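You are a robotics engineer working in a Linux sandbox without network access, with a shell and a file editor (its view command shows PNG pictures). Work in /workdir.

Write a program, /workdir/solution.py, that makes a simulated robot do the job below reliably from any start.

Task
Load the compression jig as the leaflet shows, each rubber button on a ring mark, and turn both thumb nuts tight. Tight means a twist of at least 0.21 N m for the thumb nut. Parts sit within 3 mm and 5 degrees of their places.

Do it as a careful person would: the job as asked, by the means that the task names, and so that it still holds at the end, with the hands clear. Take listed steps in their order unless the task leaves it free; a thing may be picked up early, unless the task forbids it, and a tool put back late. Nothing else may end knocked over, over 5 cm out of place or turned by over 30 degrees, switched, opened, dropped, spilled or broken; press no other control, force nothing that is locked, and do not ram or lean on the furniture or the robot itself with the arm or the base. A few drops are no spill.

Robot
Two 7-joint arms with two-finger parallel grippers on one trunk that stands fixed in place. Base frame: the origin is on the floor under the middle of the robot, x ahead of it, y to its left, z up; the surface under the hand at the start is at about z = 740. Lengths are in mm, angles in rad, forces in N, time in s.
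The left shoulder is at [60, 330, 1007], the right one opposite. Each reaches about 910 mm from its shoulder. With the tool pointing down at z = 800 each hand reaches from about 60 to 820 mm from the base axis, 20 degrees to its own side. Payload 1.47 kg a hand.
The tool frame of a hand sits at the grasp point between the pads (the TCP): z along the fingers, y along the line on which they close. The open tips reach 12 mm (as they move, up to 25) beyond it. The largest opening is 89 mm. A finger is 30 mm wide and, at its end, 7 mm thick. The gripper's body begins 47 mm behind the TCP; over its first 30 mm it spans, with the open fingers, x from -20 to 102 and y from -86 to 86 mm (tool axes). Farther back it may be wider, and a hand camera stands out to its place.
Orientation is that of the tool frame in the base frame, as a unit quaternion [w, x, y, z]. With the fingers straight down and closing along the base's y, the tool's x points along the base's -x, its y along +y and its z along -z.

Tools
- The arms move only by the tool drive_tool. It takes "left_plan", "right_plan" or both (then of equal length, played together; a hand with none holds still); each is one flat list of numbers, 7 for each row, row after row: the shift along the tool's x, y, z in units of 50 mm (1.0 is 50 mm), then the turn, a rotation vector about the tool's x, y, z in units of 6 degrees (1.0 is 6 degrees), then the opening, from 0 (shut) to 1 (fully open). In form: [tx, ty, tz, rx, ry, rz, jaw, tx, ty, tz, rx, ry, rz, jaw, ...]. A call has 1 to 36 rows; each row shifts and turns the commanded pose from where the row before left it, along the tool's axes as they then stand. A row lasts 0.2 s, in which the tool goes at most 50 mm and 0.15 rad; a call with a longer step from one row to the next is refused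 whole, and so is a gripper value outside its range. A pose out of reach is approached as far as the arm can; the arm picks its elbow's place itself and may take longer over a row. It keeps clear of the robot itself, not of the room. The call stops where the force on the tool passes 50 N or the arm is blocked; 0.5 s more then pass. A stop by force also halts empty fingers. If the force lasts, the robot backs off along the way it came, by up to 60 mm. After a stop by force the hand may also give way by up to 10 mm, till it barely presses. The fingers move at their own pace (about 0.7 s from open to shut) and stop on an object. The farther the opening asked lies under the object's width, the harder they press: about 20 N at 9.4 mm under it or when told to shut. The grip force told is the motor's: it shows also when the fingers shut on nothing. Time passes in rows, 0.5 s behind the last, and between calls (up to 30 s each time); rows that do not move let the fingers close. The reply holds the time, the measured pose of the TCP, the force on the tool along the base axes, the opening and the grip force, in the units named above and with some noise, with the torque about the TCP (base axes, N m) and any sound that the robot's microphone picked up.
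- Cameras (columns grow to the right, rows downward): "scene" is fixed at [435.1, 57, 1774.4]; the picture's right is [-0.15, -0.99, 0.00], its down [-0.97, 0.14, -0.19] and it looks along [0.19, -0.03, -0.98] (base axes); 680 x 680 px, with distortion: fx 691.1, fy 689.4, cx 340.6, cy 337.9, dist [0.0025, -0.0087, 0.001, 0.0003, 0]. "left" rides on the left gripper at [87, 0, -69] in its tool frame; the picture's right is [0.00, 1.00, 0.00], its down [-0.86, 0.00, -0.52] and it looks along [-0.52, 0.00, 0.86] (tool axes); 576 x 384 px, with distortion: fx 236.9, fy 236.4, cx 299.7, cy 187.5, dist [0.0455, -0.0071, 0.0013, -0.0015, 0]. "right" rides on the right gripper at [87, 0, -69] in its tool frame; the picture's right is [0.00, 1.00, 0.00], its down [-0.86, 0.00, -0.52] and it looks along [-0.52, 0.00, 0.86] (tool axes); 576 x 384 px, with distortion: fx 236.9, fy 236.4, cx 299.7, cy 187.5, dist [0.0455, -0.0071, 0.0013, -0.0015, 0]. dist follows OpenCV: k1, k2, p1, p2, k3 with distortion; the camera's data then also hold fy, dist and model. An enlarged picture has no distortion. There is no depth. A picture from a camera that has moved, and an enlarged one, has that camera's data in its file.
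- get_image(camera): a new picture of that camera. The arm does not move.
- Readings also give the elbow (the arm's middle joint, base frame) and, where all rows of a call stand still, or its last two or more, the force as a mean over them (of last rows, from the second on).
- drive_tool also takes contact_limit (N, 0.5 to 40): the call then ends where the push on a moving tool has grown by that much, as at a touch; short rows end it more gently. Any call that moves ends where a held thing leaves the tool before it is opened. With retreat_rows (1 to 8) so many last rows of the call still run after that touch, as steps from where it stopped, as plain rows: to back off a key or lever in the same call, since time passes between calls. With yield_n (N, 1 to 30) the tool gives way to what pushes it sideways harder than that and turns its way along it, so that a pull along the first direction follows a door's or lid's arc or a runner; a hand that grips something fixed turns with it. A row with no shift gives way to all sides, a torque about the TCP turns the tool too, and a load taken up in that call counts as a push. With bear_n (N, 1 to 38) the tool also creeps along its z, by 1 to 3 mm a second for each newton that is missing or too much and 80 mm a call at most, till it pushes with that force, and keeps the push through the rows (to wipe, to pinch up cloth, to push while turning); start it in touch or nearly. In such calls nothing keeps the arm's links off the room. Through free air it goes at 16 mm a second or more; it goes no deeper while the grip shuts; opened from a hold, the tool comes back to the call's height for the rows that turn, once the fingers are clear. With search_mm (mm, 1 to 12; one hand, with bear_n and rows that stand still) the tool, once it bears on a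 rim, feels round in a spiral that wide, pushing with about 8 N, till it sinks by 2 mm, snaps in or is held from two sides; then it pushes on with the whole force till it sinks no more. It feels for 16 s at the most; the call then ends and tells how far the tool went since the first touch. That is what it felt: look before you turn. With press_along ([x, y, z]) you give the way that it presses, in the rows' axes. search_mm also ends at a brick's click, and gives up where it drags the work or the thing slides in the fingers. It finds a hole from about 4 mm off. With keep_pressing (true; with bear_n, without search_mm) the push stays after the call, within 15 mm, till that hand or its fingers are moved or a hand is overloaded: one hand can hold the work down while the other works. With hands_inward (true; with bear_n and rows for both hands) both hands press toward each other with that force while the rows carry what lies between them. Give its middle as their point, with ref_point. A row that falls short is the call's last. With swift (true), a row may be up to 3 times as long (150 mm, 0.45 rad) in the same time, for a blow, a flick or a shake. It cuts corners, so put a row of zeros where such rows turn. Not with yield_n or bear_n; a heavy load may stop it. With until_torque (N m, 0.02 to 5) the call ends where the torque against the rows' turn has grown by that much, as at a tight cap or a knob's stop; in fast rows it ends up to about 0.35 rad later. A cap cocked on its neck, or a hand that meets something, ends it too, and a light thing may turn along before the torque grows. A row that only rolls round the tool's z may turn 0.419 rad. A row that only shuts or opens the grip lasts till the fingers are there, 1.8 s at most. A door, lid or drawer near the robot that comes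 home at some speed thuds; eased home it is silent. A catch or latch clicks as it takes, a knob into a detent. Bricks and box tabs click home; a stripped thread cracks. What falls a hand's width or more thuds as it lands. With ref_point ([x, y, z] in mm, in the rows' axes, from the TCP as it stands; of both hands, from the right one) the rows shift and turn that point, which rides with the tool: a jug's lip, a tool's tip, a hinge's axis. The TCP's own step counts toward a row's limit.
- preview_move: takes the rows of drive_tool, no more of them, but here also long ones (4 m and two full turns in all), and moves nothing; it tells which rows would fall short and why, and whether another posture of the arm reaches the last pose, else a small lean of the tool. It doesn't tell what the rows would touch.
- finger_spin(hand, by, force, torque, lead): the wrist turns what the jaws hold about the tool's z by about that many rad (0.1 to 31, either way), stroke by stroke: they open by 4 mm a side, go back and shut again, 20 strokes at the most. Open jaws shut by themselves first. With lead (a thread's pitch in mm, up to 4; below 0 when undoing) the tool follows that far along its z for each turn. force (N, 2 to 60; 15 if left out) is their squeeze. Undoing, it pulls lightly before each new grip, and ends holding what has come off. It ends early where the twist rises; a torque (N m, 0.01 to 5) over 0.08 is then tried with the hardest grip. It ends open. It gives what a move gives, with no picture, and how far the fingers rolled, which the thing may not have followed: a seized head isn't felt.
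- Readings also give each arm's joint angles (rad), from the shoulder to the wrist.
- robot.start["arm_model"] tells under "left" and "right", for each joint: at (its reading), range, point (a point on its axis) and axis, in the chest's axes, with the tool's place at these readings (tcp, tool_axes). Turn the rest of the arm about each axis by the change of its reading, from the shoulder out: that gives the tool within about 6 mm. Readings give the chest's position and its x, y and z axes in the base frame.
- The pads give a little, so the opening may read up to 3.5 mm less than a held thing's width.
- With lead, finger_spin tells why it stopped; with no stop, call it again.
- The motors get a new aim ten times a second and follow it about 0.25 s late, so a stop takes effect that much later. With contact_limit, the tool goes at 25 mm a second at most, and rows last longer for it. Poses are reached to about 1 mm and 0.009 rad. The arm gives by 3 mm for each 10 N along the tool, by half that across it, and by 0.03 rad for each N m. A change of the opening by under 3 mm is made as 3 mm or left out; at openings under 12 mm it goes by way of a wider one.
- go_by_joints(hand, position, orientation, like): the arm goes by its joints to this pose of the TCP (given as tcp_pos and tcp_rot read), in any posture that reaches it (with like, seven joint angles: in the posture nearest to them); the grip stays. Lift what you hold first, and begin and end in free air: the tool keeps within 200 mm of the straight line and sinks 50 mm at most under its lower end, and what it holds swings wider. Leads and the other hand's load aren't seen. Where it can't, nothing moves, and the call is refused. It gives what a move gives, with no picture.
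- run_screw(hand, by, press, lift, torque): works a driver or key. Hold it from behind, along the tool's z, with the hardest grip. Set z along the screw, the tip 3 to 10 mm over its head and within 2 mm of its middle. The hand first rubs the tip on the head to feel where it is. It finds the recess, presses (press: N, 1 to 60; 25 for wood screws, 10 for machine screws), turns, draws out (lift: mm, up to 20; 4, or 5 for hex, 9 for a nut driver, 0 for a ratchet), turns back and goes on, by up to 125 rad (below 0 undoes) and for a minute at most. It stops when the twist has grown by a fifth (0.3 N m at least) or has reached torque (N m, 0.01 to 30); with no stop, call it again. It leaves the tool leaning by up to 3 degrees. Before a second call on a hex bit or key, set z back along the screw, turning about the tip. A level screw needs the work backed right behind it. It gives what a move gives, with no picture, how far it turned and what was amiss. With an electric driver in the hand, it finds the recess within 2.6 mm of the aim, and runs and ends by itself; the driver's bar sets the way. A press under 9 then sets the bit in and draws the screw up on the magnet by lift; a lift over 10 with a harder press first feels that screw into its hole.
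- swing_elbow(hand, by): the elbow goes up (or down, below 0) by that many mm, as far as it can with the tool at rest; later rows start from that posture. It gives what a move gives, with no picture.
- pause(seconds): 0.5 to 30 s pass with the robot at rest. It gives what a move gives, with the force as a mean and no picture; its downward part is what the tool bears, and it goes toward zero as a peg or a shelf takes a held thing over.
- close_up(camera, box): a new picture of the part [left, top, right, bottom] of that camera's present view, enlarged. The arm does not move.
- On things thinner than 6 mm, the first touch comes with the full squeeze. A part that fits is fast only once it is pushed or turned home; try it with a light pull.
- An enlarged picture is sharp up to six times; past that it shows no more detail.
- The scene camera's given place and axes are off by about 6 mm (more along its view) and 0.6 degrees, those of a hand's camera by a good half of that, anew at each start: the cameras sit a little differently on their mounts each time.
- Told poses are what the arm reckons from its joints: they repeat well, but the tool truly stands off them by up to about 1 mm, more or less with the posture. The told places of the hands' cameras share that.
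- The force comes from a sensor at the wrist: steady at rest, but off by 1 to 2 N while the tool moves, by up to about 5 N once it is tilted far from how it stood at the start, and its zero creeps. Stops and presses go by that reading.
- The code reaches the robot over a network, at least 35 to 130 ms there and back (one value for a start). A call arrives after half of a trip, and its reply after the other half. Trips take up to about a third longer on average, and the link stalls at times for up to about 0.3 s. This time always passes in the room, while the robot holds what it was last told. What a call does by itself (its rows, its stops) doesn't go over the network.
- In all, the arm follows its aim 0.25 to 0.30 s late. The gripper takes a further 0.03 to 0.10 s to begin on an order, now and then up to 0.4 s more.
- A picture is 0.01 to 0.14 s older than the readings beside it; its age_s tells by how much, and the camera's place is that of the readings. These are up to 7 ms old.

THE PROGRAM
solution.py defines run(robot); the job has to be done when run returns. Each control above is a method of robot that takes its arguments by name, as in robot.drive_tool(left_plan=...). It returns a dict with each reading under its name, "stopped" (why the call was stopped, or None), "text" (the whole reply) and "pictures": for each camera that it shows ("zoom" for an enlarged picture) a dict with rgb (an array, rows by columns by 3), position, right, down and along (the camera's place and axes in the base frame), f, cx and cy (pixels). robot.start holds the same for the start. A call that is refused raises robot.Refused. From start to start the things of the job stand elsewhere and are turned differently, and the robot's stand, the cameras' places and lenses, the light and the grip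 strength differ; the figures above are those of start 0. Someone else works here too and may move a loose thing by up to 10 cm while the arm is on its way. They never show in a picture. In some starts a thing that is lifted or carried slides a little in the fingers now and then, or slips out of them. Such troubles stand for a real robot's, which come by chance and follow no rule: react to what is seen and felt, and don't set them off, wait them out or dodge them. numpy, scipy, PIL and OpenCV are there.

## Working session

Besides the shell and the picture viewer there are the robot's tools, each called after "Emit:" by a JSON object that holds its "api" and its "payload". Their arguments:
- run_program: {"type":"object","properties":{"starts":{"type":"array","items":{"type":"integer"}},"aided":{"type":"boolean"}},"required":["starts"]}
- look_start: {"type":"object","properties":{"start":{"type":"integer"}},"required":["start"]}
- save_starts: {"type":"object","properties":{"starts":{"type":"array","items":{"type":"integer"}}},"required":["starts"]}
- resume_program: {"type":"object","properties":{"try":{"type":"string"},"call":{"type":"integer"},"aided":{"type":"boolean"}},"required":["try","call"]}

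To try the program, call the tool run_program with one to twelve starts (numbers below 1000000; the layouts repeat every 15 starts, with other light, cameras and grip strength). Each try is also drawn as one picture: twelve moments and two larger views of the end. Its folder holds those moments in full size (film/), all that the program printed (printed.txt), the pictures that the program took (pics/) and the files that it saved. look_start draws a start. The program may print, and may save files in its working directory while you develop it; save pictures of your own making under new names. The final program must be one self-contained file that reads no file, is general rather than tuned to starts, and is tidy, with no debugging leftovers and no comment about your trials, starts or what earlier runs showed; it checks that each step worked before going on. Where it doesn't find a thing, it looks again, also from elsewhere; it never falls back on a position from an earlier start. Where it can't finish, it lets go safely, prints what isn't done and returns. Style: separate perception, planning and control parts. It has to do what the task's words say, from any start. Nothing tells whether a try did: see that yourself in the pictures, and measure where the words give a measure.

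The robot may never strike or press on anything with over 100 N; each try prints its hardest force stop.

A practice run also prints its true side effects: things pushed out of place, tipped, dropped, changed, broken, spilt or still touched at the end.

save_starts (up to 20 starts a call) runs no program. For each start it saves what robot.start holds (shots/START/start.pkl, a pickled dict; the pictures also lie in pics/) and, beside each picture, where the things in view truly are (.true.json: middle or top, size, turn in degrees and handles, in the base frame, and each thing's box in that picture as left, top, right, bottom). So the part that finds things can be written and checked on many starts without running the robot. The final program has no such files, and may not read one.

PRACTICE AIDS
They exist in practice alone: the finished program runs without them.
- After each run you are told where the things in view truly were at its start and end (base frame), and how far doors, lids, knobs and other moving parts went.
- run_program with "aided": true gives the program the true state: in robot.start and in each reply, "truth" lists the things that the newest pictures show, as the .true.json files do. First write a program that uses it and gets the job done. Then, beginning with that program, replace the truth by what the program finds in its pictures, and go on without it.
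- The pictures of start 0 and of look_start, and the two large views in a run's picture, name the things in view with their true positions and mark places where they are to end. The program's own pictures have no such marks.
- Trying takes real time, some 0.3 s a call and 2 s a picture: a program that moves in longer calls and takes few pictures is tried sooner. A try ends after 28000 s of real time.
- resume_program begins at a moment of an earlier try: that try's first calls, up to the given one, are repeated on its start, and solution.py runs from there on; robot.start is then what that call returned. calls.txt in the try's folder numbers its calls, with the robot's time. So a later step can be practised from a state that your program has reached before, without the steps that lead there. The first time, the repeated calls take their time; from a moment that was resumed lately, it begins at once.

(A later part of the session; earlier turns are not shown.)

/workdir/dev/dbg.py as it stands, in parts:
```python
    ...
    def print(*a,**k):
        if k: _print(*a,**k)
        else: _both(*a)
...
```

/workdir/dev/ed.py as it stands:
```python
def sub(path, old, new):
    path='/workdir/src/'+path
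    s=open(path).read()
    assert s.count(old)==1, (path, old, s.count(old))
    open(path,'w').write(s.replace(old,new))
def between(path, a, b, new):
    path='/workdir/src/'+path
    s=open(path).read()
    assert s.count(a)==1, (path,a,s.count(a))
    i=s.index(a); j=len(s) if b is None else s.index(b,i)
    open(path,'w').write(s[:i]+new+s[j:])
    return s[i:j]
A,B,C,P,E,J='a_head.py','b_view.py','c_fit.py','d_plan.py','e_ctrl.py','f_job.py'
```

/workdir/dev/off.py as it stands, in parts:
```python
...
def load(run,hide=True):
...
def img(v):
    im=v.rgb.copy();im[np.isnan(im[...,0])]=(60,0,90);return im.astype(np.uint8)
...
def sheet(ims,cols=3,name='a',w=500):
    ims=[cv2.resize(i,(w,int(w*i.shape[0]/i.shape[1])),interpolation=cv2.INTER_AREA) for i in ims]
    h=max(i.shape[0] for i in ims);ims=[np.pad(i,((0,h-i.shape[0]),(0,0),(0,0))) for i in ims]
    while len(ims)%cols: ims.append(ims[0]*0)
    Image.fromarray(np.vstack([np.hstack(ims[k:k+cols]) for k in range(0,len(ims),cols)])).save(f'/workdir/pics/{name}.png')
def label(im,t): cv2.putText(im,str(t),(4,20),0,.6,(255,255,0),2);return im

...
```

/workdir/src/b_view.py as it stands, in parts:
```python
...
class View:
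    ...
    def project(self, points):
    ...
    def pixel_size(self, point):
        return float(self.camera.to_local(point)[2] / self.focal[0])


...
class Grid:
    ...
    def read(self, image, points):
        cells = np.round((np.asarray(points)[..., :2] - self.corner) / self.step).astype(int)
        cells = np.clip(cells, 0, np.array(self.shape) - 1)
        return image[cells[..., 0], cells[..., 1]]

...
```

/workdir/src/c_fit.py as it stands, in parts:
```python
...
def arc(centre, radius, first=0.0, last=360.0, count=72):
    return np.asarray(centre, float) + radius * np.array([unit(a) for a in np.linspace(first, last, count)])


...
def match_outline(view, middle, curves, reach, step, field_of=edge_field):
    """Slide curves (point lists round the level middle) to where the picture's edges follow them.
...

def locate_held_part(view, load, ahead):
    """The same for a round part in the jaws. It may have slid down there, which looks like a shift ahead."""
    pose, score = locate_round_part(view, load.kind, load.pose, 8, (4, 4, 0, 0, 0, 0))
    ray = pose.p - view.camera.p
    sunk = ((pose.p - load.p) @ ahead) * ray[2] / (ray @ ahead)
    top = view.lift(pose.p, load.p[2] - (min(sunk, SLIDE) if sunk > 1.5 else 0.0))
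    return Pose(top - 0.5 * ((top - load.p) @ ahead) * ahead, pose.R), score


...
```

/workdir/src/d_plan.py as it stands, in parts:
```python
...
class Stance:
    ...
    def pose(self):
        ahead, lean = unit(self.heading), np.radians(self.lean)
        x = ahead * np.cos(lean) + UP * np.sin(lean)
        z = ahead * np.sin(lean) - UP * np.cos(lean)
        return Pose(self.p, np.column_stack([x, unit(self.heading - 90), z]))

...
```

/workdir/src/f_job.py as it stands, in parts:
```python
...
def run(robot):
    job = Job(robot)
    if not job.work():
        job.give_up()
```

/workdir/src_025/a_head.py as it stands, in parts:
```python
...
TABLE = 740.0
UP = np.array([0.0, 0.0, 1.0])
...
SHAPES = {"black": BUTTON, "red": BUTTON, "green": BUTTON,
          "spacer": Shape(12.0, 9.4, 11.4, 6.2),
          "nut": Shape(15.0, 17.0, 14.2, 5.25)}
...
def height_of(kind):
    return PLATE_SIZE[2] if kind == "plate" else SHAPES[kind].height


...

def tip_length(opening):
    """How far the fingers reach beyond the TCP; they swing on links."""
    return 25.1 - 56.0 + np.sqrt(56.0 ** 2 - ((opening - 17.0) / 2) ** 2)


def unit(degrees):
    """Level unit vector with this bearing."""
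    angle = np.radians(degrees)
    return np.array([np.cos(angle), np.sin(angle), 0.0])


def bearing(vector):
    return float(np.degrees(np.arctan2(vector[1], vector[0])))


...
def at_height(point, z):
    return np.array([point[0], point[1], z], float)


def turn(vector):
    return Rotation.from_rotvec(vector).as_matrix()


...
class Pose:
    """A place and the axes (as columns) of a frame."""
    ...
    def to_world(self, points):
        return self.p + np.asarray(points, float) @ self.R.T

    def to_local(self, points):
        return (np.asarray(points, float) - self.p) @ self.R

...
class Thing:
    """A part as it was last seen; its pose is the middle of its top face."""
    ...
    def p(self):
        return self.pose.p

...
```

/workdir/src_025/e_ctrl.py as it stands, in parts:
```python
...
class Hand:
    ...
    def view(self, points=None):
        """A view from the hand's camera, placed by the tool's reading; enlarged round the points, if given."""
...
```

```bash
cd /workdir; cat > /tmp/p2.py <<'EOF'
exec(open('/workdir/dev/ed.py').read())
sub(A,'''KIT = {''','''KNURL, COLLAR_RADIUS = 10.5, 8.9         # the height of a nut's knurl; under it is the collar
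KIT = {''')
sub(A,'''def tip_length(opening):''','''def drums_of(kind):
    """A round part as cylinders: each one's radius, and how deep its two ends lie under the top."""
    shape = SHAPES[kind]
    if kind == "nut":
        return [(shape.radius, 0.0, KNURL), (COLLAR_RADIUS, KNURL, shape.height)]
    return [(shape.radius, 0.0, shape.height)]


def tip_length(opening):''')
sub(C,'''def locate_held_part(''','''def rims_of(kind):
    return [arc(-UP * depth, radius, count=int(5 * radius)) for radius, *ends in drums_of(kind) for depth in ends]


def outline_of(thing, eye):
    """The edges of a round part that show from the eye, however it lies."""
    shape, drums, eye = SHAPES[thing.kind], drums_of(thing.kind), thing.pose.to_local(eye)
    curves = rims_of(thing.kind)
    curves += [arc(-UP * depth, shape.bore, count=30) for depth in (0.0, shape.height) if shape.bore]
    for radius, upper, lower in drums:
        spread = np.degrees(np.arccos(min(radius / np.hypot(*eye[:2]), 1.0)))
        curves += [radius * unit(bearing(eye) + side * spread) - UP * np.arange(upper, lower, 1.2)[:, None]
                   for side in (-1, 1)]
    shown = []
    for curve in curves:
        sights = curve[:, None] + (eye - curve)[:, None] / np.linalg.norm(eye) * np.arange(1.0, 30.0)[:, None]
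        across, depth = np.hypot(sights[..., 0], sights[..., 1]), -sights[..., 2]
        hidden = np.any([(across > shape.bore + 0.1) & (across < radius - 0.1) & (depth > upper) & (depth < lower)
                         for radius, upper, lower in drums], axis=(0, 2))
        runs = np.split(np.arange(len(curve)), np.flatnonzero(np.diff(hidden)) + 1)
        shown += [thing.pose.to_world(curve[run]) for run in runs if len(run) > 3 and not hidden[run[0]]]
    return shown


def resting(kind, ground, tilt, yaw):
    """A round part that rests on a point of the ground, with its top tilted toward the yaw."""
    axes = turn(UP * np.radians(yaw)) @ turn([0.0, np.radians(tilt), 0.0])
    top = at_height(axes[:, 2] * height_of(kind) / 2, -(np.concatenate(rims_of(kind)) @ axes[2]).min())
    return Thing(kind, Pose(ground + top, axes))


def locate_resting(view, guess, reach):
    """How a round part lies that may have tumbled: on either face, on its edge or, a nut, on its collar's rim."""
    yaws = range(0, 360 if guess.kind == "nut" else 180, 12)
    ways = [(0, 0)] + [(90, yaw) for yaw in yaws]
    ways += [(180, 0)] + [(47, yaw) for yaw in yaws] if guess.kind == "nut" else []
    tries = []
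    for tilt, yaw in ways:
        part = resting(guess.kind, at_height(guess.p, guess.floor), tilt, yaw)
        curves = outline_of(part, view.camera.p)
        top, score = match_outline(view, part.p, curves, reach, max(0.4, view.pixel_size(part.p)))
        length = sum(np.linalg.norm(np.diff(view.project(curve), axis=0), axis=1).sum() for curve in curves)
        tries.append(((score - 0.25) * length, Thing(guess.kind, Pose(top, part.pose.R), score)))
    return max(tries, key=lambda entry: entry[0])[1]


def locate_held_part(''')
EOF
python /tmp/p2.py; cat > /tmp/a.py <<'EOF'
exec(open('/workdir/dev/off.py').read())
ims=[]
def test(v,kind,p,n):
    t=time.time();g=Thing(kind,Pose(np.array([p[0],p[1],TABLE+height_of(kind)])))
    r=locate_resting(v,g,15)
    print(n,kind,r.p,'tilt %.0f'%r.pose.tilt,'yaw %.0f'%bearing(r.pose.R[:,2]),'q%.2f'%r.score,'%.1fs'%(time.time()-t))
    u=v.project(r.p).astype(int);k=5
    im=cv2.resize(img(v),None,fx=k,fy=k,interpolation=cv2.INTER_CUBIC)
    for c in outline_of(r,v.camera.p):
        for q in (v.project(c)+.5)*k-.5: cv2.circle(im,(int(q[0]),int(q[1])),1,(255,0,0),-1)
    im=np.pad(im,((250,250),(250,250),(0,0)))
    ims.append(label(im[u[1]*k+50:u[1]*k+450,u[0]*k+50:u[0]*k+450].copy(),n))
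V=load('025_start4034')
for n in (272,276): test(V[n],'spacer',(539,-87),n)
test(V[242],'spacer',(535,-90),242);test(V[276],'nut',(570,-142),276);test(V[276],'nut',(635,-105),276);test(V[272],'green',(696,-201),272)
V=load('025_start4024')
for n in (485,499):
    print([(a[0],a[1][0][1] if a[0]=='find_kind' else '') for a in V[n].args])
    a=[a for a in V[n].args if a[0]=='find_kind']
    if a: test(V[n],'nut',a[0][1][0][1],n)
sheet(ims,4,w=330)
EOF
python /tmp/a.py
```

```text
272 spacer [539.15 -87.63 749.4 ] tilt 0 yaw 0 q0.48 0.1s
276 spacer [533.52 -84.63 752.  ] tilt 90 yaw 132 q0.65 0.1s
242 spacer [535.34 -89.19 749.4 ] tilt 0 yaw 0 q0.64 0.1s
276 nut [ 567.32 -143.15  757.  ] tilt 0 yaw 0 q0.85 0.5s
276 nut [ 633.19 -106.05  757.  ] tilt 0 yaw 0 q0.84 0.5s
272 green [ 695.57 -201.3   752.5 ] tilt 0 yaw 0 q0.88 0.1s
[('find_kind', array([ 628., -136.,  757.])), ('locate_round_part', ''), ('find_round_parts', '')]
485 nut [ 628.33 -134.95  740.  ] tilt 180 yaw 0 q0.77 0.5s
[('locate_held_part', ''), ('locate_stud', '')]
```

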